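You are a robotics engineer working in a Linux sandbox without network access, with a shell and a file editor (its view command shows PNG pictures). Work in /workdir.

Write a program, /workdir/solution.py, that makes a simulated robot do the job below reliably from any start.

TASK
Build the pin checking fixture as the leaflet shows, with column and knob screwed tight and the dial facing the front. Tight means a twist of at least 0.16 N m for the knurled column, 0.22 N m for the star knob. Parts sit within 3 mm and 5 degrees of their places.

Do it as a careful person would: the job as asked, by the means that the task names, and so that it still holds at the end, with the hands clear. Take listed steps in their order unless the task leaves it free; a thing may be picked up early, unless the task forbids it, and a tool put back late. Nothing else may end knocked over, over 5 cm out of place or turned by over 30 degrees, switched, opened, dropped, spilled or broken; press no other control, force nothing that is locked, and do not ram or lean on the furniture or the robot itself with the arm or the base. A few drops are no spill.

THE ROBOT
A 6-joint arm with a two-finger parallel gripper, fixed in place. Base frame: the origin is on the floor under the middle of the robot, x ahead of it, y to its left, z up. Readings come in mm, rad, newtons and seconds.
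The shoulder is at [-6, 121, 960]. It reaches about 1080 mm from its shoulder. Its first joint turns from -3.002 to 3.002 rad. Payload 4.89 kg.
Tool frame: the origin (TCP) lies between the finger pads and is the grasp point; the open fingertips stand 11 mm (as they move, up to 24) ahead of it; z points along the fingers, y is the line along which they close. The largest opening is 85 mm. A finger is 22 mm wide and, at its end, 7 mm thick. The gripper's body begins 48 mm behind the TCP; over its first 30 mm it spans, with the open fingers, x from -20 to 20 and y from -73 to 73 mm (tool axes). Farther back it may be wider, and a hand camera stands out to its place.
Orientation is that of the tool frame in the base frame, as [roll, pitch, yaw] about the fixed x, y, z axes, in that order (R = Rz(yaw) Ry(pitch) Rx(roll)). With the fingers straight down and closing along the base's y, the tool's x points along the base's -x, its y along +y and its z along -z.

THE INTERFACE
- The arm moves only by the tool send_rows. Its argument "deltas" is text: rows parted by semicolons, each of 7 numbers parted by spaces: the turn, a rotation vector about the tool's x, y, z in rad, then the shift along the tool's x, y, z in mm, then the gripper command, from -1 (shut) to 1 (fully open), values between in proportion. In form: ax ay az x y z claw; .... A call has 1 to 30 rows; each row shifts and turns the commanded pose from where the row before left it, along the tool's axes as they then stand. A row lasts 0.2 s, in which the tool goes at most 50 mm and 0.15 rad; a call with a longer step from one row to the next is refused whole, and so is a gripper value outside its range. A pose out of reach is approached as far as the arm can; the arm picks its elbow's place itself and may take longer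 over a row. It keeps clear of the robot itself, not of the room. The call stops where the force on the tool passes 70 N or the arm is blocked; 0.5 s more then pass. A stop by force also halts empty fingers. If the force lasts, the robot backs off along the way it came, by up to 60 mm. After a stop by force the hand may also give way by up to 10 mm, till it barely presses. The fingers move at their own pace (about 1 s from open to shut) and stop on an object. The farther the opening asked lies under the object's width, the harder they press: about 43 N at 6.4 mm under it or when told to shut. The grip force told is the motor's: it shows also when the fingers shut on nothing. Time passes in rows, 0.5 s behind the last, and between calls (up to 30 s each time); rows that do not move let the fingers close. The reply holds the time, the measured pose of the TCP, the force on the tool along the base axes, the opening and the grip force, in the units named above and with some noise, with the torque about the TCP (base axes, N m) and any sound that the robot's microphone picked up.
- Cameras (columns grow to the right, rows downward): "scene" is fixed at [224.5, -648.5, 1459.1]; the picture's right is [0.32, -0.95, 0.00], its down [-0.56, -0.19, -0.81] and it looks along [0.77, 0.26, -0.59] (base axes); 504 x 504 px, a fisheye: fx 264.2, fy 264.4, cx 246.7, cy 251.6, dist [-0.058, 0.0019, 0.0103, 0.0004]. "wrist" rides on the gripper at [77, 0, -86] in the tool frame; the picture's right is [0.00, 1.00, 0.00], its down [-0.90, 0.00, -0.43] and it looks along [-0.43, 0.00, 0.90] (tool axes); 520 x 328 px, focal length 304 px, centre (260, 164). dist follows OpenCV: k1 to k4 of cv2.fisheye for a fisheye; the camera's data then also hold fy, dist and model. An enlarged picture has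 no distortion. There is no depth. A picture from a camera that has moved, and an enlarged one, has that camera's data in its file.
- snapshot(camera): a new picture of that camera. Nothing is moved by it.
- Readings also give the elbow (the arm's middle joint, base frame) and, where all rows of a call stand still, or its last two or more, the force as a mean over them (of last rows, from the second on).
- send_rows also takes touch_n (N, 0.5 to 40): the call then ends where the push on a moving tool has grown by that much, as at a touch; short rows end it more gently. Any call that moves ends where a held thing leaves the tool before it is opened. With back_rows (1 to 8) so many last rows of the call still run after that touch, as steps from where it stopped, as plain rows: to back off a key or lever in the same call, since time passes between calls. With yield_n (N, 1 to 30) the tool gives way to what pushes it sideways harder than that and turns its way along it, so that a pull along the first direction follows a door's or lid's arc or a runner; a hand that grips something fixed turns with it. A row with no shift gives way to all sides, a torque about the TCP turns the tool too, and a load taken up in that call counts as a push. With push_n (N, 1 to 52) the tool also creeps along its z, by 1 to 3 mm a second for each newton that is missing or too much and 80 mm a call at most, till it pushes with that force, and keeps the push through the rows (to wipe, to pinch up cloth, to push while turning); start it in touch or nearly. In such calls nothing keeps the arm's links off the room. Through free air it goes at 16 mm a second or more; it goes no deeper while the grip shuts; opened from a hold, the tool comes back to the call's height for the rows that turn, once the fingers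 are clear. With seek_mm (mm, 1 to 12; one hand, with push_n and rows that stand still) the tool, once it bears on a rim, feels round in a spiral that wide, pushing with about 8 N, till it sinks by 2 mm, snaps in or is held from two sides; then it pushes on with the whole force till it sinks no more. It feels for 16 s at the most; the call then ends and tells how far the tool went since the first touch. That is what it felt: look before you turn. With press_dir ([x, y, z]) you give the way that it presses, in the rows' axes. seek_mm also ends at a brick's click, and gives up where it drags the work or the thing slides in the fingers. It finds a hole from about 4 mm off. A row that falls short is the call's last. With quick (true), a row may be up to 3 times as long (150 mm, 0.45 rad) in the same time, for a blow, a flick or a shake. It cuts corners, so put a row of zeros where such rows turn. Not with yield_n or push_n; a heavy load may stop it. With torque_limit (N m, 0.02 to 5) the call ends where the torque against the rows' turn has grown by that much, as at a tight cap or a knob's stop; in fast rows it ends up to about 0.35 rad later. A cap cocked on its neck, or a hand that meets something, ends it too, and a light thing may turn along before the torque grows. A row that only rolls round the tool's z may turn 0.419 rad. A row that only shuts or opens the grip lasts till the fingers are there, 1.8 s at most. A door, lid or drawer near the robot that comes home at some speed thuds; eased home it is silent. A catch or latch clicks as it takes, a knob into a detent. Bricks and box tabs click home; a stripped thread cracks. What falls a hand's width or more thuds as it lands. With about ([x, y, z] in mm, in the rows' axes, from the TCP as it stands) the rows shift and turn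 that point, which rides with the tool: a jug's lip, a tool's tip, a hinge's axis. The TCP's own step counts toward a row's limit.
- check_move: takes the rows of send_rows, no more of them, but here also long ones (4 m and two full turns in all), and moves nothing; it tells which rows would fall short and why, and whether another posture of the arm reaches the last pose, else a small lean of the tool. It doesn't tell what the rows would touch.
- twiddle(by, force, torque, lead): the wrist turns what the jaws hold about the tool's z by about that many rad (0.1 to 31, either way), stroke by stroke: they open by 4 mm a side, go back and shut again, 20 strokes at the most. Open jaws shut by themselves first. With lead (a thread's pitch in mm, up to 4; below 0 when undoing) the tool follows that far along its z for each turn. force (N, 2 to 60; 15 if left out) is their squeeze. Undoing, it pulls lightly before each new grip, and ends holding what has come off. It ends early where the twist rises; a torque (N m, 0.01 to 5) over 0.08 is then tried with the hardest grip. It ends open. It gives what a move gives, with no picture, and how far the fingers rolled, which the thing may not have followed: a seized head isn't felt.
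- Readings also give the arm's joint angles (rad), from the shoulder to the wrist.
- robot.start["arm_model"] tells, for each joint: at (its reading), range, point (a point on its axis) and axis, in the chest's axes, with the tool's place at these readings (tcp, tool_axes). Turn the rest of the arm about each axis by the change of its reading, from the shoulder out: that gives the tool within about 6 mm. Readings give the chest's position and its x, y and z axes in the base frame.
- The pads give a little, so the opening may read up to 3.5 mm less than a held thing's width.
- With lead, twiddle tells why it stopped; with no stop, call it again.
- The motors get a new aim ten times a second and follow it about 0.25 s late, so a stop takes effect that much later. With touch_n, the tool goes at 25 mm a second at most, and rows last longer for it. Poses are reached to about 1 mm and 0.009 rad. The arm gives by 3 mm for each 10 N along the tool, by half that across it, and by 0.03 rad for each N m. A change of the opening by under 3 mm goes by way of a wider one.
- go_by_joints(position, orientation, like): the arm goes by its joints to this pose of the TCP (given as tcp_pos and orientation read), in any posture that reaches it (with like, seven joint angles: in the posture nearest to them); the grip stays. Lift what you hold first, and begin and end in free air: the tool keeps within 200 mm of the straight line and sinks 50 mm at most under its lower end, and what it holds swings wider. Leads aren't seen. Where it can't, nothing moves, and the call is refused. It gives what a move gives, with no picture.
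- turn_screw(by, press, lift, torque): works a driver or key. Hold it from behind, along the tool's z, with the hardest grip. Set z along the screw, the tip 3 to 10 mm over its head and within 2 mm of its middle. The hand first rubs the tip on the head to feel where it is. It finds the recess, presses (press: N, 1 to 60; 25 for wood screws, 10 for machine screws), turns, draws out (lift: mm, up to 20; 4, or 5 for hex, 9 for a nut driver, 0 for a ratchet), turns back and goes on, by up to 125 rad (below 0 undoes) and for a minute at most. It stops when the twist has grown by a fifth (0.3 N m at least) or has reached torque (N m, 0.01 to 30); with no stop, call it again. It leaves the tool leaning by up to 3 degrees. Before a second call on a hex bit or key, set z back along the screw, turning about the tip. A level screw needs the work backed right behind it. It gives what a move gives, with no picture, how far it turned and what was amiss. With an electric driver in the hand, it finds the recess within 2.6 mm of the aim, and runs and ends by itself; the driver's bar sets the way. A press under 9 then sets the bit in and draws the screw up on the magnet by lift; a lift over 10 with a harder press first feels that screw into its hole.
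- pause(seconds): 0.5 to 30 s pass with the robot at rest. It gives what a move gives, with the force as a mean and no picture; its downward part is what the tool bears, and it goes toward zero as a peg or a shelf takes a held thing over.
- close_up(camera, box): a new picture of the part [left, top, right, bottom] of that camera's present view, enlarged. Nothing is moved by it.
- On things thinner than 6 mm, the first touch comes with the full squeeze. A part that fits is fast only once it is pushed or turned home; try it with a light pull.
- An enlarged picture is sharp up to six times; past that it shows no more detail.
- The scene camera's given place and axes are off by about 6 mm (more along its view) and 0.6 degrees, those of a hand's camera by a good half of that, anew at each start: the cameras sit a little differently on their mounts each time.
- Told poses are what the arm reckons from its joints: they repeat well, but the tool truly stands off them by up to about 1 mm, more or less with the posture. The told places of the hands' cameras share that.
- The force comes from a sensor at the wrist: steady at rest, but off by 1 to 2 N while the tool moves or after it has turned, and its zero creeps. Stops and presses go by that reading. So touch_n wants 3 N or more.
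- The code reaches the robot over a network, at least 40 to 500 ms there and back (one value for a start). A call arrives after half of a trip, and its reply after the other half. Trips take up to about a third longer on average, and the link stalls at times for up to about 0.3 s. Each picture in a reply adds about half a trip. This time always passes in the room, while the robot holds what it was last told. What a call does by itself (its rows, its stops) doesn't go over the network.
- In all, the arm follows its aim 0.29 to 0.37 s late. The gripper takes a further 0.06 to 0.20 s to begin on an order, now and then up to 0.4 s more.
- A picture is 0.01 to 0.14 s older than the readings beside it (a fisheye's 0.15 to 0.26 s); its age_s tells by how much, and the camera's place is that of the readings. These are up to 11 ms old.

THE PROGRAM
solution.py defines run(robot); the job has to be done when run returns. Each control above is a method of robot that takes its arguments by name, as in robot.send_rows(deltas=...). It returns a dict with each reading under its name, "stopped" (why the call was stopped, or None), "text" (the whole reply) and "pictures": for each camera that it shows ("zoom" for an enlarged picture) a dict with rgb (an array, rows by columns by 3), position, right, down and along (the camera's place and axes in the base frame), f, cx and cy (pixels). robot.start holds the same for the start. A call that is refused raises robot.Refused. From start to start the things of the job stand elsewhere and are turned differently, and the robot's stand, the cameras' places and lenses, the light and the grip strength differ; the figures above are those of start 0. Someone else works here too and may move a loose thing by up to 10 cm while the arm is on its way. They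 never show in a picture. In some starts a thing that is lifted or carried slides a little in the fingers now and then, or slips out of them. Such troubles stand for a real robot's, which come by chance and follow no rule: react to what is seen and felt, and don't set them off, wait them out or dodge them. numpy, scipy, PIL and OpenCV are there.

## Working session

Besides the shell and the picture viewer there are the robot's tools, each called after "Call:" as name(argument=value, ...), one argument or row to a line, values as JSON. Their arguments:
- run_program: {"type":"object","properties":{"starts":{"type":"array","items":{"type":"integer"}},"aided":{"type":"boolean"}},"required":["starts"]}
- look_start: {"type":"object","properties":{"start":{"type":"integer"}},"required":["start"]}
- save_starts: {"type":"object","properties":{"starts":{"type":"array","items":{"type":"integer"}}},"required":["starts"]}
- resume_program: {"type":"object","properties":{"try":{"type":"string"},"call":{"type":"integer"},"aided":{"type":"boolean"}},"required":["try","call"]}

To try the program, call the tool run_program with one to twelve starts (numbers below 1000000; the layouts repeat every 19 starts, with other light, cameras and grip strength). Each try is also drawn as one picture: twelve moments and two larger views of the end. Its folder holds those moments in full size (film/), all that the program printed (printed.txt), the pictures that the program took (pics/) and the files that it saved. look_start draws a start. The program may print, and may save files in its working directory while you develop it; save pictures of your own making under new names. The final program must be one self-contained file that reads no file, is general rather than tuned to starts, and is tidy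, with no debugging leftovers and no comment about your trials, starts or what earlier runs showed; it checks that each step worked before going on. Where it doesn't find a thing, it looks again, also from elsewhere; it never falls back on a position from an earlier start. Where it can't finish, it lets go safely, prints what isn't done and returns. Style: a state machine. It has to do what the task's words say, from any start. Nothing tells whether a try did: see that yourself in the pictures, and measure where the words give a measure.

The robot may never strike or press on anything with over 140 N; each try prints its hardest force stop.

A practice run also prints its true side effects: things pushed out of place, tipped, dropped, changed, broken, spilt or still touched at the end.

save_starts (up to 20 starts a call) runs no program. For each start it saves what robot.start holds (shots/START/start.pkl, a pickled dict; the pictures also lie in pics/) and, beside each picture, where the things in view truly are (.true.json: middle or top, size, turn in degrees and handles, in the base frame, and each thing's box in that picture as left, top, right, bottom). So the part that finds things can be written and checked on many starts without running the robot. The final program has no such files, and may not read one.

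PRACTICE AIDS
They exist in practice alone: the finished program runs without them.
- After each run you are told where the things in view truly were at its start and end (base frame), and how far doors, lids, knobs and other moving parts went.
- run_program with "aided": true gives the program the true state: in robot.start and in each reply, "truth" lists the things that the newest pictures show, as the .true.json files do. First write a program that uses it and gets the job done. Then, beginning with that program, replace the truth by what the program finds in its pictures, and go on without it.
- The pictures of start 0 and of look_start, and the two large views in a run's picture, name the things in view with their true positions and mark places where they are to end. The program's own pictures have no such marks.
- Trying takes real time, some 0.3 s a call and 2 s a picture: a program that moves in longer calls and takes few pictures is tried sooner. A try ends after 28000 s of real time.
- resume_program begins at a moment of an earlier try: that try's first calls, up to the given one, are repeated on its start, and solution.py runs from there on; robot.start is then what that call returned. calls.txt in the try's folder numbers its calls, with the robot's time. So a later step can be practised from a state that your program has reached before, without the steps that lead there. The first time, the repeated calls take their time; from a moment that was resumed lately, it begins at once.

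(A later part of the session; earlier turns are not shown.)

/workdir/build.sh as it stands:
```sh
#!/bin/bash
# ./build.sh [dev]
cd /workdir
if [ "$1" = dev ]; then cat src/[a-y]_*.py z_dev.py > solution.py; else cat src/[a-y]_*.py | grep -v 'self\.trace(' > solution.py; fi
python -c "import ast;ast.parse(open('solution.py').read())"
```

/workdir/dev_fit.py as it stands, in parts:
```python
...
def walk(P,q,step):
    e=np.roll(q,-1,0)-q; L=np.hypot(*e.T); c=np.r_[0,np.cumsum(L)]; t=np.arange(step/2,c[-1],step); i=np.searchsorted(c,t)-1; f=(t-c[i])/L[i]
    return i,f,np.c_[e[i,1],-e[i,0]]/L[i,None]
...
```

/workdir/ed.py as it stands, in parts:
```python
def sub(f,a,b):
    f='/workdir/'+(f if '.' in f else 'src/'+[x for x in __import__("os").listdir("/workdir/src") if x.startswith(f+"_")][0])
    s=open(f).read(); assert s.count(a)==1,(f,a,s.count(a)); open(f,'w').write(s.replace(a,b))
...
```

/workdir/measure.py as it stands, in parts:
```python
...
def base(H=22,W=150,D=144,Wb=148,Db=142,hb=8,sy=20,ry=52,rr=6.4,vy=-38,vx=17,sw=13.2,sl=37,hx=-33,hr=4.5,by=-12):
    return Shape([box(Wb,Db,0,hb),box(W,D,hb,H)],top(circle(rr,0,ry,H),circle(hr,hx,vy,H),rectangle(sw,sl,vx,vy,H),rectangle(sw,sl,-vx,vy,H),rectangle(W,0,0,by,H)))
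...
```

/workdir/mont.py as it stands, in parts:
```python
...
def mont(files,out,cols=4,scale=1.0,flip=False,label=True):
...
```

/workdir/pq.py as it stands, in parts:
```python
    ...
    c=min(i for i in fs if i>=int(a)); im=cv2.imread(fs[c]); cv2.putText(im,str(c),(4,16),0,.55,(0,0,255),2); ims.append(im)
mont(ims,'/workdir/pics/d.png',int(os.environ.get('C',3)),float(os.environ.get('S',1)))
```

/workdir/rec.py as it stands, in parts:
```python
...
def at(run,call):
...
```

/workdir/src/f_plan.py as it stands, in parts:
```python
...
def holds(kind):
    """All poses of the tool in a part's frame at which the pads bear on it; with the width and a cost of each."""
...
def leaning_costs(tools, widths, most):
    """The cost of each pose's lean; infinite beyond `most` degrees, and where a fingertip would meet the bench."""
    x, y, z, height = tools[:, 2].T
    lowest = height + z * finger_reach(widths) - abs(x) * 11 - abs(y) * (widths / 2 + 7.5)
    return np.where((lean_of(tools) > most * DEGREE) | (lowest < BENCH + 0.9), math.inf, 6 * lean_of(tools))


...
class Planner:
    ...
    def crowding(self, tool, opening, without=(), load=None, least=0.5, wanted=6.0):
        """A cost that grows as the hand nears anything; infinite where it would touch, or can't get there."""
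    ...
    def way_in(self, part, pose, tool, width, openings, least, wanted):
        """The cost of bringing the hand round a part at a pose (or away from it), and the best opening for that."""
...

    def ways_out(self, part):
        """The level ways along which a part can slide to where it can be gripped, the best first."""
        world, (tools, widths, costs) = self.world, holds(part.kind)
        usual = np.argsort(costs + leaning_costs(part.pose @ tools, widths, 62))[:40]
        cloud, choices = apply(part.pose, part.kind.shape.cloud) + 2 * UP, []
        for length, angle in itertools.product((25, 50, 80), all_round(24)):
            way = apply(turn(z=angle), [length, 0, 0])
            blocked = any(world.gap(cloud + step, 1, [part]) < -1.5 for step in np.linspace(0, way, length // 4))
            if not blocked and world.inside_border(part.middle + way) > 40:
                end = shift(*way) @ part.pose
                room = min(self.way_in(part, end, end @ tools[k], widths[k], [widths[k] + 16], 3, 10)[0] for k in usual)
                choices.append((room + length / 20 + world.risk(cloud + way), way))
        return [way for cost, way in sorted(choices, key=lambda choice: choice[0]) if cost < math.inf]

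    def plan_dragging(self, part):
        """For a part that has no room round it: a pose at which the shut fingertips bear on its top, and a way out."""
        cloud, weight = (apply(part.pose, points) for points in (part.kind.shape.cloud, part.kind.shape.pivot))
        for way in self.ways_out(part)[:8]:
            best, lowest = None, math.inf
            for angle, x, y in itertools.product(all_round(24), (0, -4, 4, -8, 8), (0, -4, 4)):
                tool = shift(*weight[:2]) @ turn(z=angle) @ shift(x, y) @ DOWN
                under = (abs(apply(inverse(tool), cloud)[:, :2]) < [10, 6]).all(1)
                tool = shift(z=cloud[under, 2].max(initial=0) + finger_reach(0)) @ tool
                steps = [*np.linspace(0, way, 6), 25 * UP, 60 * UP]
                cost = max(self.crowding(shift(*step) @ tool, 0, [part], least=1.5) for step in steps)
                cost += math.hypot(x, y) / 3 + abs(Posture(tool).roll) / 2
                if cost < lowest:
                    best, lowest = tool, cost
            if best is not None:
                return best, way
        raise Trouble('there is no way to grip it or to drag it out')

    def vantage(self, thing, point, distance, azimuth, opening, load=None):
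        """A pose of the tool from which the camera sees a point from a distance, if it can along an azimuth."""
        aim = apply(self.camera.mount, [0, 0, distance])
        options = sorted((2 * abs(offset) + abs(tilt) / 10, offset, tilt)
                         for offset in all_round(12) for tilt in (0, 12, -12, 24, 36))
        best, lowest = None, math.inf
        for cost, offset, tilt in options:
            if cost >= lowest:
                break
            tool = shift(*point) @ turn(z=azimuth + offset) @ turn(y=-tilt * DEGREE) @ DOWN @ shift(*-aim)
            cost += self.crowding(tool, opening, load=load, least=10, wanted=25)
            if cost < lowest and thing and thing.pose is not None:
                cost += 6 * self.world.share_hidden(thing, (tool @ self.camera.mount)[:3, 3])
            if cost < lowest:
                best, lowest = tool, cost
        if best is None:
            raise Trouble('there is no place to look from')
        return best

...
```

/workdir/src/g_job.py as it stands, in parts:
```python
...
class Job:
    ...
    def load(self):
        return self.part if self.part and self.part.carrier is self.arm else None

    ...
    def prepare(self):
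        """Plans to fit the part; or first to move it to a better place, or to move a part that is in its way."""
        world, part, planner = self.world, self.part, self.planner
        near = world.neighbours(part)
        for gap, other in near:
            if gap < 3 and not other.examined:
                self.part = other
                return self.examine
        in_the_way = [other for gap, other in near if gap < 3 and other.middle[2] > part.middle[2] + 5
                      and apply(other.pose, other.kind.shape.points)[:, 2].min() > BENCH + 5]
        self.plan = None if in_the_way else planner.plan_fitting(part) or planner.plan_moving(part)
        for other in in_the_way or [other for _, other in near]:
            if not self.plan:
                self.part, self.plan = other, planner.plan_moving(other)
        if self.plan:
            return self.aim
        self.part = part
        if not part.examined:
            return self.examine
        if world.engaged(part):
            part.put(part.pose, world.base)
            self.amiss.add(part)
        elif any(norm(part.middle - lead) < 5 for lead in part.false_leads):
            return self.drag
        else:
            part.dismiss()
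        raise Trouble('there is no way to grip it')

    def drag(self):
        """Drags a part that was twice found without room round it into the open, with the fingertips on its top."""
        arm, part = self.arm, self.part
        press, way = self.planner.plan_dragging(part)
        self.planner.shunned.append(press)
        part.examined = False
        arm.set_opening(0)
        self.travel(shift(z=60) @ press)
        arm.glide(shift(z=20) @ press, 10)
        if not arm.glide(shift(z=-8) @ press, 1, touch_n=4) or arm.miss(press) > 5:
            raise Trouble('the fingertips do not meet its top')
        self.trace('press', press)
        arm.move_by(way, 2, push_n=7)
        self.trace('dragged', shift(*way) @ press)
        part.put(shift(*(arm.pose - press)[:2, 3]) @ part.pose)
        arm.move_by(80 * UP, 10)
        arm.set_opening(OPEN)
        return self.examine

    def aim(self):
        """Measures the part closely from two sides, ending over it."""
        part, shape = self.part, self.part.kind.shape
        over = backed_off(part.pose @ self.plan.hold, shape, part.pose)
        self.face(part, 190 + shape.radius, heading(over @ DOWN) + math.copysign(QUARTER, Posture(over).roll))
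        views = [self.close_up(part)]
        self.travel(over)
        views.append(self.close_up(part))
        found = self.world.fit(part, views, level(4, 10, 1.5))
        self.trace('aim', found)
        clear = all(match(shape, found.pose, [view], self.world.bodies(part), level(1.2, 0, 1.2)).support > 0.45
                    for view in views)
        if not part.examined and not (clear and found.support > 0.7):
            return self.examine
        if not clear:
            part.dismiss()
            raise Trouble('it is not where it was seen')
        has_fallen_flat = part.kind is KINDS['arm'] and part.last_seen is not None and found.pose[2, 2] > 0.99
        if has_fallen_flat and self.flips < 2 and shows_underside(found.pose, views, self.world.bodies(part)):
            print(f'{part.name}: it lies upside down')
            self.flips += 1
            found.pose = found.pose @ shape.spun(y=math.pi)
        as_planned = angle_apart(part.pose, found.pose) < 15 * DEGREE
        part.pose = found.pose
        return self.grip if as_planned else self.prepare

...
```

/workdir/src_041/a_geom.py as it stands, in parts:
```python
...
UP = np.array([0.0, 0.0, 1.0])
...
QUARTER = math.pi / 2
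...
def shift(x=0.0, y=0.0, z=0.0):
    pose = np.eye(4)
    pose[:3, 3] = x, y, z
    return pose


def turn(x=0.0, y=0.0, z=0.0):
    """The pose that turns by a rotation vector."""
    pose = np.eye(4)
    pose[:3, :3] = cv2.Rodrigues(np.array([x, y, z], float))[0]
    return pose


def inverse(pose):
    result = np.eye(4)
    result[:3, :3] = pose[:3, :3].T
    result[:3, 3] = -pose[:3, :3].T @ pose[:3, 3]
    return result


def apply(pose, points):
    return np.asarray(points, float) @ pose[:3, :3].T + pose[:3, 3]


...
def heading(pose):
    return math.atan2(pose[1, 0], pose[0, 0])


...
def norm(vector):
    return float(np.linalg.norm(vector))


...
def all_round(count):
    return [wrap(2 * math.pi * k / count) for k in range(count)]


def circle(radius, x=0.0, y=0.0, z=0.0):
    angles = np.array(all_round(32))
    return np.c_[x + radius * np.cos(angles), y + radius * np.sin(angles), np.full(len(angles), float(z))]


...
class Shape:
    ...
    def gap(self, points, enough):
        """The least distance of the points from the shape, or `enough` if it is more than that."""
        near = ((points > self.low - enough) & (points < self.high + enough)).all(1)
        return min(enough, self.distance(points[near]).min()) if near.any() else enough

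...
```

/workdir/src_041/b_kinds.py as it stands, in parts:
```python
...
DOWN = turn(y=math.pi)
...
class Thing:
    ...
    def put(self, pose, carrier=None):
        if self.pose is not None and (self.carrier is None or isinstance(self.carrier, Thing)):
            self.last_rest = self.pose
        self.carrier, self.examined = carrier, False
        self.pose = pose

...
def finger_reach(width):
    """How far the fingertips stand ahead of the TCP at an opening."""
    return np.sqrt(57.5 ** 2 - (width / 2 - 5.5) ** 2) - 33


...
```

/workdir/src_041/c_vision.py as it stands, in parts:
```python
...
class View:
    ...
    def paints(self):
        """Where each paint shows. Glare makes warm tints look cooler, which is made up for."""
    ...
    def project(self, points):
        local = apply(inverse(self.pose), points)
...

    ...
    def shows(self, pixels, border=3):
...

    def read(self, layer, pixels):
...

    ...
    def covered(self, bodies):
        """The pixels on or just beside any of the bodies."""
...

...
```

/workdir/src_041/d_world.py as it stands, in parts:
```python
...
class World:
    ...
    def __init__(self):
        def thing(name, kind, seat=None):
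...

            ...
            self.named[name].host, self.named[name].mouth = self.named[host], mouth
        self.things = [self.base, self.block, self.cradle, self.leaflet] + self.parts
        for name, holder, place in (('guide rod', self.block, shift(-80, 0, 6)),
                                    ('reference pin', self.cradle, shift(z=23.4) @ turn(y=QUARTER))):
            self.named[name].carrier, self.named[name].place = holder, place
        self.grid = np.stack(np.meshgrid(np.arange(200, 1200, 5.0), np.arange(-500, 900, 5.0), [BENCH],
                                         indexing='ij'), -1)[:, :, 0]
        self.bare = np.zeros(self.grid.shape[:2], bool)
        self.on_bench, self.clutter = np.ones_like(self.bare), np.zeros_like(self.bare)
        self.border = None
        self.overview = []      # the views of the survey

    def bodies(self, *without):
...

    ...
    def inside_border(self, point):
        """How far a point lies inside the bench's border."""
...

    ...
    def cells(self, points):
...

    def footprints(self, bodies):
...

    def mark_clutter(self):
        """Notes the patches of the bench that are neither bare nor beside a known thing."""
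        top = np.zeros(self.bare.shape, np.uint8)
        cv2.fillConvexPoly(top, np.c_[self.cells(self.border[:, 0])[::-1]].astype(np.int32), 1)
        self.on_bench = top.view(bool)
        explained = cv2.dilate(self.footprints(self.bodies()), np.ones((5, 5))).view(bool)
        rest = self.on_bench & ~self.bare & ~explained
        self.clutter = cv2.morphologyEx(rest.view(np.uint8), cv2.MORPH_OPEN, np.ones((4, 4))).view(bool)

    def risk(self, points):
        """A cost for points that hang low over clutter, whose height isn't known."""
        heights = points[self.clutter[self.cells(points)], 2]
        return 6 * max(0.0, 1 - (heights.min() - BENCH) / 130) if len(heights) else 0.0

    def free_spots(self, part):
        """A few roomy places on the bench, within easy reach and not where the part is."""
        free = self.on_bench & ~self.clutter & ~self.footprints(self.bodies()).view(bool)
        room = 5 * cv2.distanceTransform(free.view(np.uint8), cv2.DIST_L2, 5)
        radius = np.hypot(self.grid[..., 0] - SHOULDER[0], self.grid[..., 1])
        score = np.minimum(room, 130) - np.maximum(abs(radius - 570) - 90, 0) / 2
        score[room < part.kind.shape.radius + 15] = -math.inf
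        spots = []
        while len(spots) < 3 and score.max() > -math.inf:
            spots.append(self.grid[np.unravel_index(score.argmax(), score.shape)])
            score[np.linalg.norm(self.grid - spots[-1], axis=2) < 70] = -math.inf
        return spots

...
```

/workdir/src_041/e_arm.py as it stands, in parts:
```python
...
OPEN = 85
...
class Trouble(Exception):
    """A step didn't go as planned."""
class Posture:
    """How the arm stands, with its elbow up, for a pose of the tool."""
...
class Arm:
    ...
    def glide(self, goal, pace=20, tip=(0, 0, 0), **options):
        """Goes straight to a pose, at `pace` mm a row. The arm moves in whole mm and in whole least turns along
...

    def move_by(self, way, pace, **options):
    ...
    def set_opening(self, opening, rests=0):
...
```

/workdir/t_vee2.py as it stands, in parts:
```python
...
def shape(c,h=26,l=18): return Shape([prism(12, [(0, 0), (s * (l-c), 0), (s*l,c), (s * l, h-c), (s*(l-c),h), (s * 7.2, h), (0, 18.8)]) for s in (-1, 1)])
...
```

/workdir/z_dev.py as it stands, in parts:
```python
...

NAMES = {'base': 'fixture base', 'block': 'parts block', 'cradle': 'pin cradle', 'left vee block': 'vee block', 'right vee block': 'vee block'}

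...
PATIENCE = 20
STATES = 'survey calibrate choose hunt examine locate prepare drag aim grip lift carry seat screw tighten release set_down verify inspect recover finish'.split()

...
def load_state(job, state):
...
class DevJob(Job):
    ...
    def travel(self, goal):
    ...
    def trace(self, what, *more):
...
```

View /workdir/runs/048_start302/film.png

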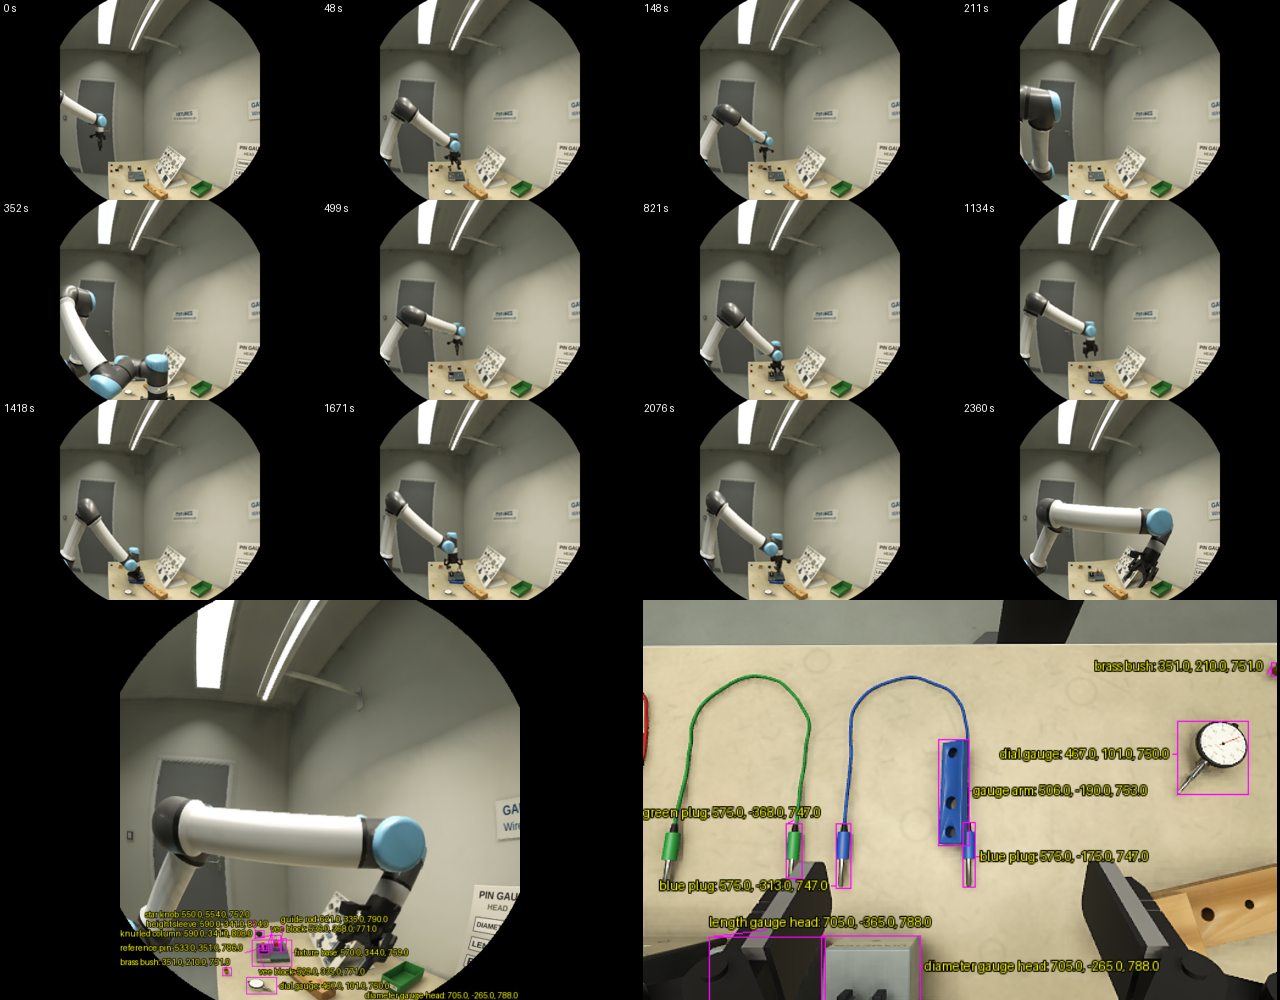

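```bash
cd /workdir; grep -n "def paints" -B2 -A42 src/c_vision.py | cut -d- -f2- | cut -c1-160; ls t_*.py; sed -n 1,40p t_light.py
```

```text
84:    def paints(self):
        """Where each paint shows. Glare makes warm tints look cooler, which is made up for."""
        a, b = (self.tints[..., :2] - self.camera.bench_tint).transpose(2, 0, 1)
        no_red, no_green, no_blue = self.clipped
        b = np.where(no_green & ~no_blue & (b > -0.1), np.maximum(b, 0), b)
        a = np.where(no_red & (b > -0.06), np.maximum(a, np.clip(b / 2, 0, 0.15) * ~no_green), a)
        brightness = self.tints[..., 2]
        bench = (abs(a) < 0.03) & (abs(b) < 0.04)
        level = np.percentile(brightness[bench], 60) if bench.mean() > 0.03 else np.percentile(brightness, 90)
        return {name: test(a, b, brightness - level) for name, test in PAINTS.items()}

    def detail(self):
        return cv2.morphologyEx(self.tints[..., 2], cv2.MORPH_GRADIENT, np.ones((3, 3))) > 0.16

    def glints(self):
        return self.detail & self.paints['steel']

    def project(self, points):
        local = apply(inverse(self.pose), points)
        return self.centre + self.focal * local[..., :2] / np.maximum(local[..., 2:], 1)

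    def at_height(self, pixels, height):
        """Where the pixels' rays meet a level plane."""
        slopes = (np.asarray(pixels, float) - self.centre) / self.focal
        rays = np.concatenate([slopes, np.ones_like(slopes[..., :1])], -1) @ self.pose[:3, :3].T
        return self.eye + rays * (height - self.eye[2]) / np.minimum(rays[..., 2:], -1e-3)

    def shows(self, pixels, border=3):
        return ((pixels > border) & (pixels < self.size - 1 - border)).all(-1)

    def read(self, layer, pixels):
        columns, rows = np.moveaxis(np.clip(np.round(pixels), 0, self.size - 1).astype(int), -1, 0)
        return layer[rows, columns]

    def hides(self, points, bodies):
        """Which points lie behind the hand or behind one of the bodies."""
        hidden = np.zeros(len(points), bool)
        for margin, group in ((0.6, self.hand), (0.2, bodies)):
            for shape, pose in group:
                local = inverse(pose)
                hidden |= shape.covers(apply(local, points), apply(local, self.eye), margin)
t_clip.py
t_dial.py
t_disc.py
t_dmod.py
t_drag.py
t_dver.py
t_far.py
t_find.py
t_hunt.py
t_leaf.py
t_light.py
t_load.py
t_one.py
t_pin.py
t_plan.py
t_rest.py
t_roll.py
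t_sheen.py
t_slid.py
t_starts.py
t_survey.py
t_vee.py
t_vee2.py
t_ver.py
"""python t_light.py LEVEL [all|starts..]: the survey on recorded pictures, brightened so that the mean median green is LEVEL (0: as taken)."""
from rec import *
from multiprocessing import Pool
cv2.setNumThreads(1)
LEVEL=float(sys.argv[1]); runs=pickle.load(open('surveys.pkl','rb')); num=lambda r:int(r.split('start')[1])
def relit(job,V,level):
    g=level/np.mean([np.median(v.image[...,1]) for v in V[:12]]) if level else 1
    for v in V:
        v.image=np.minimum(v.image*g,255).astype(np.float32)
        for k in('tints','paints','detail','glints'): v.__dict__.pop(k,None)
    return g
def one(run):
    t0=time.time()
    job,views,truth=at(run,60); old=job.world; L=job.robot.all
    S=pickle.load(open(f'runs/{run}/states.pkl','rb')); load_state(job,S[min(S)]); base=old.base.pose
    V=old.overview+views(old.overview[-1].call,6); g=relit(job,V,LEVEL); t=job.camera.bench_tint; job.camera.learn_tint(V[:12])
    w=World(); w.overview=V[:12]; w.map_bench(V[:12]); w.find_roughly(w.base); out=[]
    if w.base.pose is None or norm((w.base.pose-base)[:3,3])>20: out.append('ROUGH BASE')
    w.base.pose=base; w.map_bench(V[12:]); w.find_all()
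    T=list({(t['name'],tuple(t['centre'])):t for _,_,r in L[:min(S)+1] for t in r.get('truth') or []}.values())
    if not T: T=[dict(name=NAMES.get(t.name,t.name),centre=t.middle) for t in old.things if t.pose is not None]
    for th in w.things:
        c=[t for t in T if t['name']==NAMES.get(th.name,th.name)]
        if th.carrier or not c: continue
        if th.pose is None: out.append(th.name+':none')
        elif min(norm((th.middle-t['centre'])[:2]) for t in c)>(6 if th is not w.leaflet else 25): out.append(th.name+':WRONG')
    return '%s g%.2f dtint %s area %.2f clutter %.3f %.0fs '%(run,g,job.camera.bench_tint-t,cv2.contourArea(w.border)/cv2.contourArea(old.border),w.clutter.sum()/w.on_bench.sum(),time.time()-t0)+' | '.join(out)
if __name__=='__main__':
    a=sys.argv[2:]
    if a==['all']: pass
    elif a: runs=[r for r in runs if str(num(r)) in a]
    else: runs=list({num(r)%19:r for r in runs if num(r) not in(119,98,86)}.values())
    with Pool(2) as p:
        for r in p.imap(one,runs): print(r,flush=True)
```

```bash
cd /workdir && grep -n "^PAINTS" -B3 -A14 src/c_vision.py | cut -d- -f2- | cut -c1-160
python - <<'E'
from ed import sub
import re
p='/workdir/src/f_plan.py'; s=open(p).read()
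a=s.index('    def ways_out('); b=s.index('    def vantage(')
s=s[:a]+'''    def pushers(self, part, angle):
        """The (cost, pose) choices for the shut fingertips to stand just behind a part, seen along a heading."""
        frame = shift(*apply(part.pose, part.kind.shape.pivot)[:2]) @ turn(z=angle)
        x, y, z = apply(inverse(frame) @ part.pose, part.kind.shape.cloud).T
        for aside, roll in itertools.product((0, -4, 4, -8, 8), (QUARTER, -QUARTER)):
            behind = x[abs(y - aside) < 13].min(initial=0) - 19
            tool = frame @ shift(behind, aside, z.min() + 3 + finger_reach(0)) @ turn(z=roll) @ DOWN
            yield abs(aside) / 3 + abs(Posture(tool).roll) / 2, tool

    def plan_pushing(self, part):
        """For a part with no room round it: a pose of the tool behind it, and a way to where it can be gripped."""
        world, (tools, widths, costs) = self.world, holds(part.kind)
        usual = np.argsort(costs + leaning_costs(part.pose @ tools, widths, 62))[:30]
        cloud, best, lowest = apply(part.pose, part.kind.shape.cloud) + 2 * UP, None, math.inf
        for length, angle in itertools.product((30, 60, 100), heading(world.base.pose) + np.array(all_round(48))):
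            steps = np.linspace(0, apply(turn(z=angle), [length, 0, 0]), length // 5)
            way, end = steps[-1], shift(*steps[-1]) @ part.pose
            if world.inside_border(part.middle + way) < 40 or any(world.gap(cloud + s, 1, [part]) < -1.5 for s in steps):
                continue
            stages = [60 * UP, 25 * UP, *steps[::2], 1.1 * way]
            cost, tool = min(((cost + max(self.crowding(shift(*s) @ tool, 0, [part], least=1.5) for s in stages), tool)
                              for cost, tool in self.pushers(part, angle)), key=lambda choice: choice[0])
            cost += length / 20 + world.risk(cloud + way)
            if cost < lowest:
                cost += min(self.way_in(part, end, end @ tools[k], widths[k], [widths[k] + 16], 3, 10)[0] for k in usual)
            if cost < lowest:
                best, lowest = (tool, way * (1 + 6 / length)), cost
        if best is None:
            raise Trouble('there is no way to grip it or to push it out')
        return best

'''+s[b:]
open(p,'w').write(s)
p='/workdir/src/g_job.py'; s=open(p).read()
a=s.index('    def drag('); b=s.index('    def aim(')
s=s[:a]+'''    def push(self):
        """Pushes a part that was twice found without room round it into the open, with the fingers shut."""
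        arm, part = self.arm, self.part
        part.examined = False
        tool, way = self.planner.plan_pushing(part)
        self.planner.shunned.append(tool)
        arm.set_opening(0)
        self.travel(shift(z=60) @ tool)
        if arm.glide(tool, 3, touch_n=5):
            raise Trouble('the fingers met something on the way down')
        self.trace('behind', tool)
        arm.move_by(way, 3, touch_n=12)
        self.trace('pushed', shift(*way) @ tool)
        part.put(shift(*(arm.pose - tool)[:2, 3]) @ part.pose)
        arm.move_by(-4 * way / norm(way), 4)
        arm.move_by(80 * UP, 10)
        arm.set_opening(OPEN)
        return self.examine

'''+s[b:]
s=s.replace('return self.drag','return self.push')
open(p,'w').write(s)
E
sed -i "s/prepare drag aim/prepare push aim/" z_dev.py; sed -i 's/plan_dragging/plan_pushing/' t_drag.py; OMP_NUM_THREADS=1 timeout 400 python t_drag.py
```

```text
        self.bench_tint = centre


39:PAINTS = {   # from log red/green, log green/blue and log brightness, each less the bench's
    'bare': lambda a, b, v: (abs(a) < 0.045) & (b > -0.06) & (b < 0.085) & (v > -0.6),
    'slate': lambda a, b, v: (a < -0.115) & (a > -0.32) & (b > -0.36) & (v > -1.3),
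    'wood': lambda a, b, v: (a > 0.06) & (b > 0.05) & (b < 0.62) & (a < b + 0.15),
    'white': lambda a, b, v: (b < -0.08) & (a > -0.14) & (v > -0.05),
    'steel': lambda a, b, v: (b < -0.05) & (a > -0.14) & (b > -0.3),
    'yellow': lambda a, b, v: (b > 0.42 + np.maximum(a - 0.15, 0)) | (b > 0.11 + 4 * np.maximum(a, 0)) & (v > -0.15),
    'red': lambda a, b, v: (a > 0.25) & (a > b + 0.2),
    'blue': lambda a, b, v: (b < -0.38) & (a < -0.2),
    'dark': lambda a, b, v: ((v < -0.75) | (v < -0.3) & (b < -0.21) & (a > b + 0.08))
                            & (abs(a + 0.06) < 0.16) & (abs(b + 0.13) < 0.2),
}


class View:
[99.18 -3.32 -0.02 -0.01 -0.01 -8.52]
gauge arm press [109.  74.  27.] head 173 way [ -14. -105.    0.] 6.2s 9.7s
(-81.5, 0, 0, 0) gap 0.5 guide rod press [-90. -61.  27.] head 0 way [ 0. 66. -0.] 0.4s 12.4s
(0, 78.5, 0, 90) gap 0.5 guide rod press [61. 87. 27.] head -90 way [-66.  -0.  -0.] 0.2s 10.4s
(-89.5, 0, 0, 0) gap 0.6 gauge arm press [-94.  77.  27.] head 0 way [  -0. -106.    0.] 3.4s 10.4s
(0, 86.5, 0, 90) gap 0.6 gauge arm press [77. 91. 27.] head -90 way [-106.   -0.   -0.] 3.1s 10.2s
(0, -6.5, 24, 0) gap 0.8 thick washer grippable 1.6s
(26.5, 20, 24, 0) gap 0.6 thick washer grippable 1.2s
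(20, -5, 24, 0) gap 2.0 thick washer grippable 4.2s
(-88.5, 0, 0, 0) gap 0.5 knurled column press [-93.  62.  27.] head -180 way [  -0. -106.    0.] 2.7s 9.8s
(-96, 0, 0, 0) gap 1.3 star knob grippable 0.2s
(-104, 0, 0, 0) gap 1.0 dial gauge grippable 5.4s
(0, -6.5, 24, 90) gap 2.0 brass bush there is no way to grip it or to push it out 6.4s
```

```bash
cd /workdir && grep -n "def covered" -A10 src/c_vision.py | cut -d- -f2- | cut -c1-160; cat > x_push.py <<'E'
PATIENCE = 7
def experiment(job):
    job.world.parts = job.world.parts[:8]
    return job.choose
E
python resume.py 047_start302 461 x_push.py
```

```text
136:    def covered(self, bodies):
        """The pixels on or just beside any of the bodies."""
        mask = np.zeros(self.image.shape[:2], np.uint8)
        for shape, pose in bodies:
            mask |= self.silhouette(shape.pieces, pose)
        return cv2.dilate(mask, np.ones((7, 7))).view(bool)

    def difference(self, shape, pose, other):
        """By how many mm, at the most, the edges of a shape appear apart in two poses."""
        edges = Edges(self, (shape, pose), [], 0)
        ways = self.project(apply(other @ inverse(pose), edges.points)) - self.project(edges.points)
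resume at call 461
```

Call:
resume_program(
  try="047_start302",
  call=461,
  aided=true,
)

```text
start 302: the program ran to its end; ended at 1295 s after 66 calls; force stops 0; side effects: none; picture: runs/049_start302/film.png
truly, at the start (base frame, mm): fixture base middle [570.0, 344.0, 759.0], turned -101.0 degrees; vee block middle [644.0, 498.0, 753.0], turned -107.0 degrees; vee block middle [406.0, 492.0, 753.0], turned 97.0 degrees; reference pin middle [452.0, 580.0, 763.0], turned -15.0 degrees; end stop middle [683.0, 405.0, 764.0], turned 0.0 degrees; guide rod middle [619.0, 155.0, 788.0], turned -78.0 degrees; height sleeve middle [347.0, 473.0, 750.0], turned -139.0 degrees; gauge arm middle [412.0, -27.0, 747.0], turned 38.0 degrees; thick washer middle [353.0, 628.0, 744.0], turned -107.0 degrees; brass bush middle [351.0, 210.0, 751.0], turned -74.0 degrees; dial gauge middle [467.0, 101.0, 750.0], turned 46.0 degrees; knurled column middle [544.0, 487.0, 783.0], turned 59.0 degrees; star knob middle [550.0, 554.0, 752.0], turned -51.0 degrees; pin cradle middle [452.0, 580.0, 750.0], turned -105.0 degrees
truly, at the end (base frame, mm): fixture base middle [570.0, 344.0, 759.0], turned -101.0 degrees; vee block middle [529.0, 335.0, 771.0], turned -101.0 degrees; vee block middle [536.0, 368.0, 771.0], turned -101.0 degrees; reference pin middle [533.0, 351.0, 786.0], turned -11.0 degrees; end stop middle [539.0, 383.0, 776.0], turned -25.0 degrees; guide rod middle [621.0, 335.0, 790.0], turned -85.0 degrees; height sleeve middle [590.0, 341.0, 804.0], turned 121.0 degrees; gauge arm middle [576.0, 343.0, 821.0], turned -100.0 degrees; thick washer middle [353.0, 628.0, 744.0], turned -107.0 degrees; brass bush middle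 [351.0, 210.0, 751.0], turned -74.0 degrees; dial gauge middle [467.0, 101.0, 750.0], turned 46.0 degrees; knurled column middle [590.0, 341.0, 808.0], turned -38.0 degrees; star knob middle [550.0, 554.0, 752.0], turned -51.0 degrees; leaflet middle [862.0, 268.0, 873.0], turned -103.0 degrees; parts block middle [636.0, 77.0, 767.0], turned -78.0 degrees; pin cradle middle [453.0, 580.0, 750.0], turned -105.0 degrees
```

```bash
cd /workdir && ./build.sh; d=$(ls -d runs/049*); grep -v "load s=\|inspect s=" $d/trace.txt | head -60 | cut -c1-220
```

```text
>> <lambda>  call 2 t=1127
>> choose  call 2 t=1127
>> hunt gauge arm call 2 t=1127
>> examine gauge arm call 8 t=1142
   examine 0.97 [550. 247. 747.] tilt 0 TRUE d=0.6 tilt 0
>> choose gauge arm call 15 t=1165
>> prepare gauge arm call 15 t=1165
>> push gauge arm call 15 t=1165
   behind off [ 0.46 -0.2  -0.74 -0.21  0.1   0.06] F [0.1 0.5 0.4] w 0.0  
   pushed off [ 0.8  -0.86 -0.84 -0.21  0.1   0.06] F [ 0.  -0.3  0.1] w 0.0  
>> examine gauge arm call 23 t=1206
   examine 0.99 [456. 275. 747.] tilt 0 TRUE d=0.8 tilt 0
>> choose gauge arm call 29 t=1222
>> prepare gauge arm call 29 t=1222
   plan gauge arm FIT w 28 open 44 lean pick 0 tips [0.  0.  2.5] goal [ 0.  7. 74.  0.  0.  0.]
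>> aim gauge arm call 29 t=1222
   aim s=0.94 seen=1.00 [-0.39  0.18  0.19  0.    0.    0.02]
>> grip gauge arm call 33 t=1230
   grip off [-0.9  -0.46 -0.36  0.09 -0.03  0.11] F [-0.34 -0.13  0.25] w 28.0  
>> lift gauge arm call 38 t=1240
>> carry gauge arm call 39 t=1243
   base s=0.95 seen=0.85 [ 570.46  343.67  739.96 -100.24]
   base s=0.97 seen=0.86 [ 570.4   343.98  740.   -100.19]
>> seat gauge arm call 44 t=1248
   hover off [ 0.29 -0.19 39.38  0.08 -0.01  0.17] F [ 0.57  0.16 -1.48] w 28.0  
   touch off [-0.41 -0.49  0.48  0.08 -0.01  0.17] F [-0.8  0.1  0.5] w 28.0 stopped in row 22: touch 
>> release gauge arm call 49 t=1264
>> verify gauge arm call 53 t=1271
   base s=0.85 seen=0.90 [ 570.41  343.75  739.86 -100.18]
   verify s=0.95 seen=0.91 [-0.07 -0.22  0.31  2.96  1.6   0.47] gauge arm misfit 0.2 mm 2.0 up 3.4 deg
   IN-HAND error (tool frame) [-0.17  0.41  0.33] tilt 3.3
>> choose gauge arm call 59 t=1277
>> inspect gauge arm call 59 t=1277
   base s=0.91 seen=1.00 [ 570.33  343.59  739.97 -100.35]
>> finish gauge arm call 65 t=1292
The fixture is built.
```

```bash
cd /workdir && python ev.py 049_start302 | cut -c1-120; python - <<'E'
from ed import sub
sub('c',"""    'dark': lambda""","""    'vivid': lambda a, b, v: np.hypot(a, b) > 0.45,
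    'dark': lambda""")
sub('d','''        self.on_bench, self.clutter = np.ones_like(self.bare), np.zeros_like(self.bare)
''','''        self.on_bench = np.ones_like(self.bare)
        self.clutter, self.cables = np.zeros_like(self.bare), np.zeros_like(self.bare)
''')
sub('d','''        """Notes the patches of the bench that are neither bare nor beside a known thing."""''','''        """Notes the patches of the bench that are neither bare nor beside a known thing; and cables, which are too
        thin for that, by their colours."""''')
sub('d','''        self.clutter = cv2.morphologyEx(rest.view(np.uint8), cv2.MORPH_OPEN, np.ones((4, 4))).view(bool)
''','''        self.clutter = cv2.morphologyEx(rest.view(np.uint8), cv2.MORPH_OPEN, np.ones((4, 4))).view(bool)
        for view in self.overview:
            pixels = view.project(self.grid + 3 * UP)
            strange = view.paints['vivid'] & ~view.covered(self.bodies() + view.hand)
            self.cables |= view.shows(pixels) & view.read(strange, pixels) & ~explained
''')
sub('d','free = self.on_bench & ~self.clutter & ~self.footprints','free = self.on_bench & ~self.clutter & ~self.cables & ~self.footprints')
E
grep -n "self.hand\b" src/c_vision.py | head -3; grep -n "def hand" -A6 src/c_vision.py
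cat > t_cab.py <<'E'
from rec import *
from multiprocessing import Pool
from mont import mont
cv2.setNumThreads(1)
runs=pickle.load(open('surveys.pkl','rb')); num=lambda r:int(r.split('start')[1])
def one(run):
    job,views,truth=at(run,60); w=job.world
    S=pickle.load(open(f'runs/{run}/states.pkl','rb')); load_state(job,S[min(S)])
    old=[w.free_spots(w.named[n]) for n in('left vee block','dial gauge')]
    w.mark_clutter()
    new=[w.free_spots(w.named[n]) for n in('left vee block','dial gauge')]
    im=np.zeros(w.bare.shape+(3,),np.uint8); im[w.on_bench]=200; im[w.clutter]=(120,120,120); im[w.footprints(w.bodies())>0]=(0,120,200); im[w.cables]=(255,0,0)
    for s in old[0]: cv2.circle(im,tuple(int(v) for v in w.cells(s)[::-1]),2,(0,0,255),-1)
    for s in new[0]: cv2.circle(im,tuple(int(v) for v in w.cells(s)[::-1]),4,(0,160,0),1)
    im=im[::-1,::-1].copy(); cv2.putText(im,'%d n=%d,%d'%(num(run),len(new[0]),len(new[1])),(3,12),0,.45,(255,255,255),1)
    return im
if __name__=='__main__':
    runs=list({num(r)%19:r for r in runs}.values())
    with Pool(2) as p: ims=p.map(one,runs)
    mont(ims,'/workdir/pics/d.png',5)
E
time OMP_NUM_THREADS=1 python t_cab.py
```

```text
049_start302 FAIL arm d0.7 t3 y1; knob d238.4 t0 y0 BAD; bush d242.2 t0 y0 BAD; gauge d276.8 t90 y147 BAD | The fixture 
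59:        self.hand = [(shape, tool) for shape in hand(round(opening))[:2]]
124:        for margin, group in ((0.6, self.hand), (0.2, bodies)):
real	0m6.601s
user	0m10.652s
sys	0m0.809s
```

View /workdir/pics/d.png

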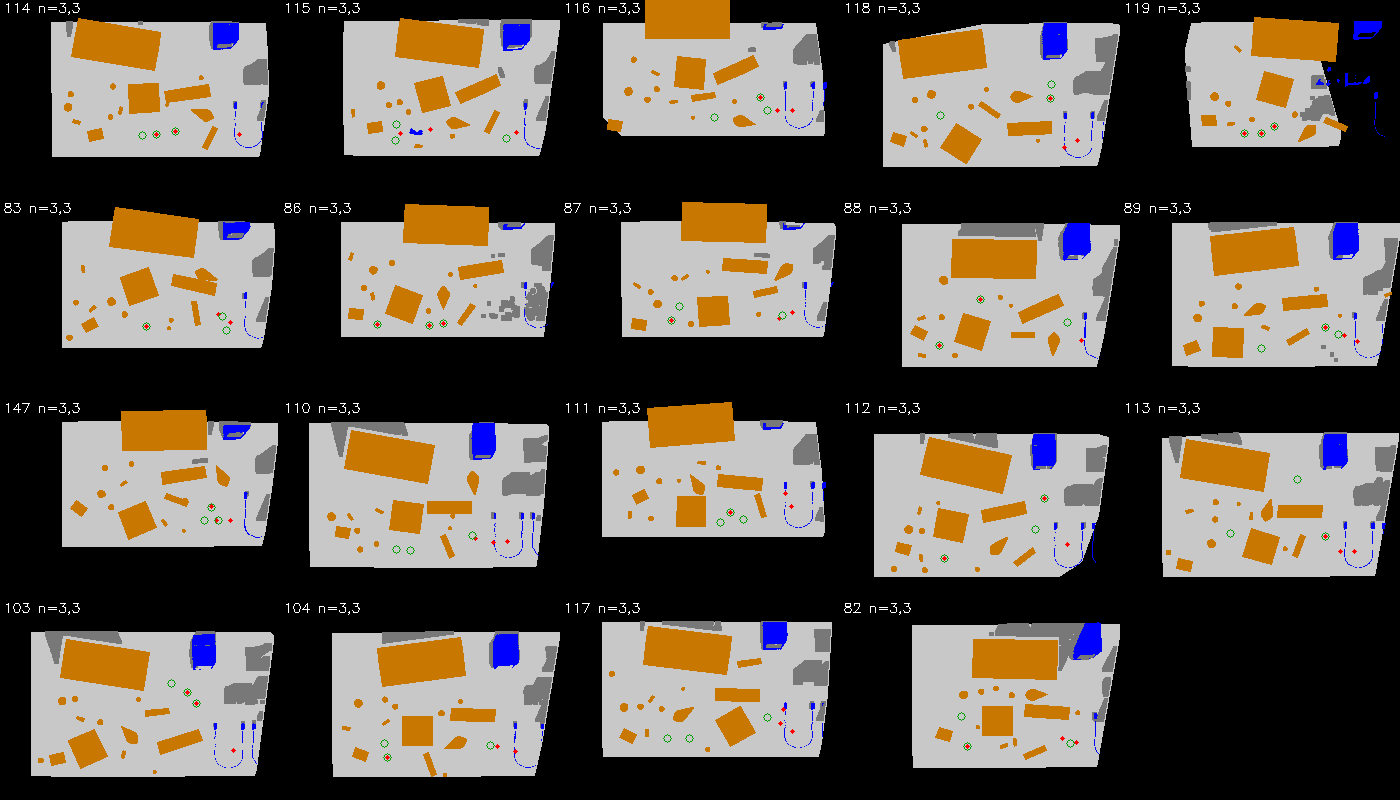

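```bash
cd /workdir && ./build.sh && diff final_041.py solution.py; awk 'length>124' solution.py | wc -l; grep -n "trace(\|open(\|truth\|pickle" solution.py; sed -n 1,32p solution.py; python - <<'E'
import ast,re
s=open('/workdir/solution.py').read(); t=ast.parse(s)
names=[n.name for n in ast.walk(t) if isinstance(n,(ast.FunctionDef,ast.ClassDef))]+[x.id for n in t.body if isinstance(n,ast.Assign) for tg in n.targets for x in ast.walk(tg) if isinstance(x,ast.Name)]
print([n for n in names if len(re.findall(r'\b'+n+r'\b',s))<2])
E
cp solution.py final_050.py; rm -rf src_050; cp -r src src_050
```

```text
435a436
>     'vivid': lambda a, b, v: np.hypot(a, b) > 0.45,
907c908,909
<         self.on_bench, self.clutter = np.ones_like(self.bare), np.zeros_like(self.bare)
---
>         self.on_bench = np.ones_like(self.bare)
>         self.clutter, self.cables = np.zeros_like(self.bare), np.zeros_like(self.bare)
952c954,955
<         """Notes the patches of the bench that are neither bare nor beside a known thing."""
---
>         """Notes the patches of the bench that are neither bare nor beside a known thing; and cables, which are too
>         thin for that, by their colours."""
958a962,965
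>         for view in self.overview:
>             pixels = view.project(self.grid + 3 * UP)
>             strange = view.paints['vivid'] & ~view.covered(self.bodies() + view.hand)
>             self.cables |= view.shows(pixels) & view.read(strange, pixels) & ~explained
967c974
<         free = self.on_bench & ~self.clutter & ~self.footprints(self.bodies()).view(bool)
---
>         free = self.on_bench & ~self.clutter & ~self.cables & ~self.footprints(self.bodies()).view(bool)
1542a1550,1580
>     def pushers(self, part, angle):
>         """The (cost, pose) choices for the shut fingertips to stand just behind a part, seen along a heading."""
>         frame = shift(*apply(part.pose, part.kind.shape.pivot)[:2]) @ turn(z=angle)
>         x, y, z = apply(inverse(frame) @ part.pose, part.kind.shape.cloud).T
>         for aside, roll in itertools.product((0, -4, 4, -8, 8), (QUARTER, -QUARTER)):
>             behind = x[abs(y - aside) < 13].min(initial=0) - 19
>             tool = frame @ shift(behind, aside, z.min() + 3 + finger_reach(0)) @ turn(z=roll) @ DOWN
>             yield abs(aside) / 3 + abs(Posture(tool).roll) / 2, tool
> 
>     def plan_pushing(self, part):
>         """For a part with no room round it: a pose of the tool behind it, and a way to where it can be gripped."""
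>         world, (tools, widths, costs) = self.world, holds(part.kind)
>         usual = np.argsort(costs + leaning_costs(part.pose @ tools, widths, 62))[:30]
>         cloud, best, lowest = apply(part.pose, part.kind.shape.cloud) + 2 * UP, None, math.inf
>         for length, angle in itertools.product((30, 60, 100), heading(world.base.pose) + np.array(all_round(48))):
>             steps = np.linspace(0, apply(turn(z=angle), [length, 0, 0]), length // 5)
>             way, end = steps[-1], shift(*steps[-1]) @ part.pose
>             if world.inside_border(part.middle + way) < 40 or any(world.gap(cloud + s, 1, [part]) < -1.5 for s in steps):
>                 continue
>             stages = [60 * UP, 25 * UP, *steps[::2], 1.1 * way]
>             cost, tool = min(((cost + max(self.crowding(shift(*s) @ tool, 0, [part], least=1.5) for s in stages), tool)
>                               for cost, tool in self.pushers(part, angle)), key=lambda choice: choice[0])
>             cost += length / 20 + world.risk(cloud + way)
>             if cost < lowest:
>                 cost += min(self.way_in(part, end, end @ tools[k], widths[k], [widths[k] + 16], 3, 10)[0] for k in usual)
>             if cost < lowest:
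>                 best, lowest = (tool, way * (1 + 6 / length)), cost
>         if best is None:
>             raise Trouble('there is no way to grip it or to push it out')
>         return best
> 
1629c1667,1668
<         self.visits = collections.Counter()
---
>         self.visits = collections.Counter()     # by state and part
>         self.searched = collections.Counter()   # by thing and place
1878,1879c1917,1918
<         """Looks for the base or the part, whichever is missing: from three sides round where it was,
<         then all over the bench."""
---
>         """Looks for the base or the part, whichever is missing: from three sides round where it was, then all over
>         the bench. After a false lead, the places that have been searched least for it go first."""
1886a1926
>         looks.sort(key=lambda look: self.searched[thing, look[0]] // len(look[1]))
1887a1928
>             self.searched[thing, point] += 1
1948a1990,1991
>         elif any(norm(part.middle - lead) < 5 for lead in part.false_leads):
>             return self.push
1951a1995,2011
> 
>     def push(self):
>         """Pushes a part that was twice found without room round it into the open, with the fingers shut."""
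>         arm, part = self.arm, self.part
>         part.examined = False
>         tool, way = self.planner.plan_pushing(part)
>         self.planner.shunned.append(tool)
>         arm.set_opening(0)
>         self.travel(shift(z=60) @ tool)
>         if arm.glide(tool, 3, touch_n=5):
>             raise Trouble('the fingers met something on the way down')
>         arm.move_by(way, 3, touch_n=12)
>         part.put(shift(*(arm.pose - tool)[:2, 3]) @ part.pose)
>         arm.move_by(-4 * way / norm(way), 4)
>         arm.move_by(80 * UP, 10)
>         arm.set_opening(OPEN)
>         return self.examine
0
import collections
import functools
import itertools
import math
from dataclasses import dataclass, field

import cv2
import numpy as np
from scipy.ndimage import uniform_filter
from scipy.optimize import least_squares
from scipy.spatial import ConvexHull
from scipy.spatial.transform import Rotation

BENCH = 740.0
UP = np.array([0.0, 0.0, 1.0])
DEGREE = math.pi / 180
QUARTER = math.pi / 2


# ---------------------------------------------------------------- poses and shapes (mm, rad)

def shift(x=0.0, y=0.0, z=0.0):
    pose = np.eye(4)
    pose[:3, 3] = x, y, z
    return pose


def turn(x=0.0, y=0.0, z=0.0):
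    """The pose that turns by a rotation vector."""
    pose = np.eye(4)
    pose[:3, :3] = cv2.Rodrigues(np.array([x, y, z], float))[0]
    return pose
[]
```

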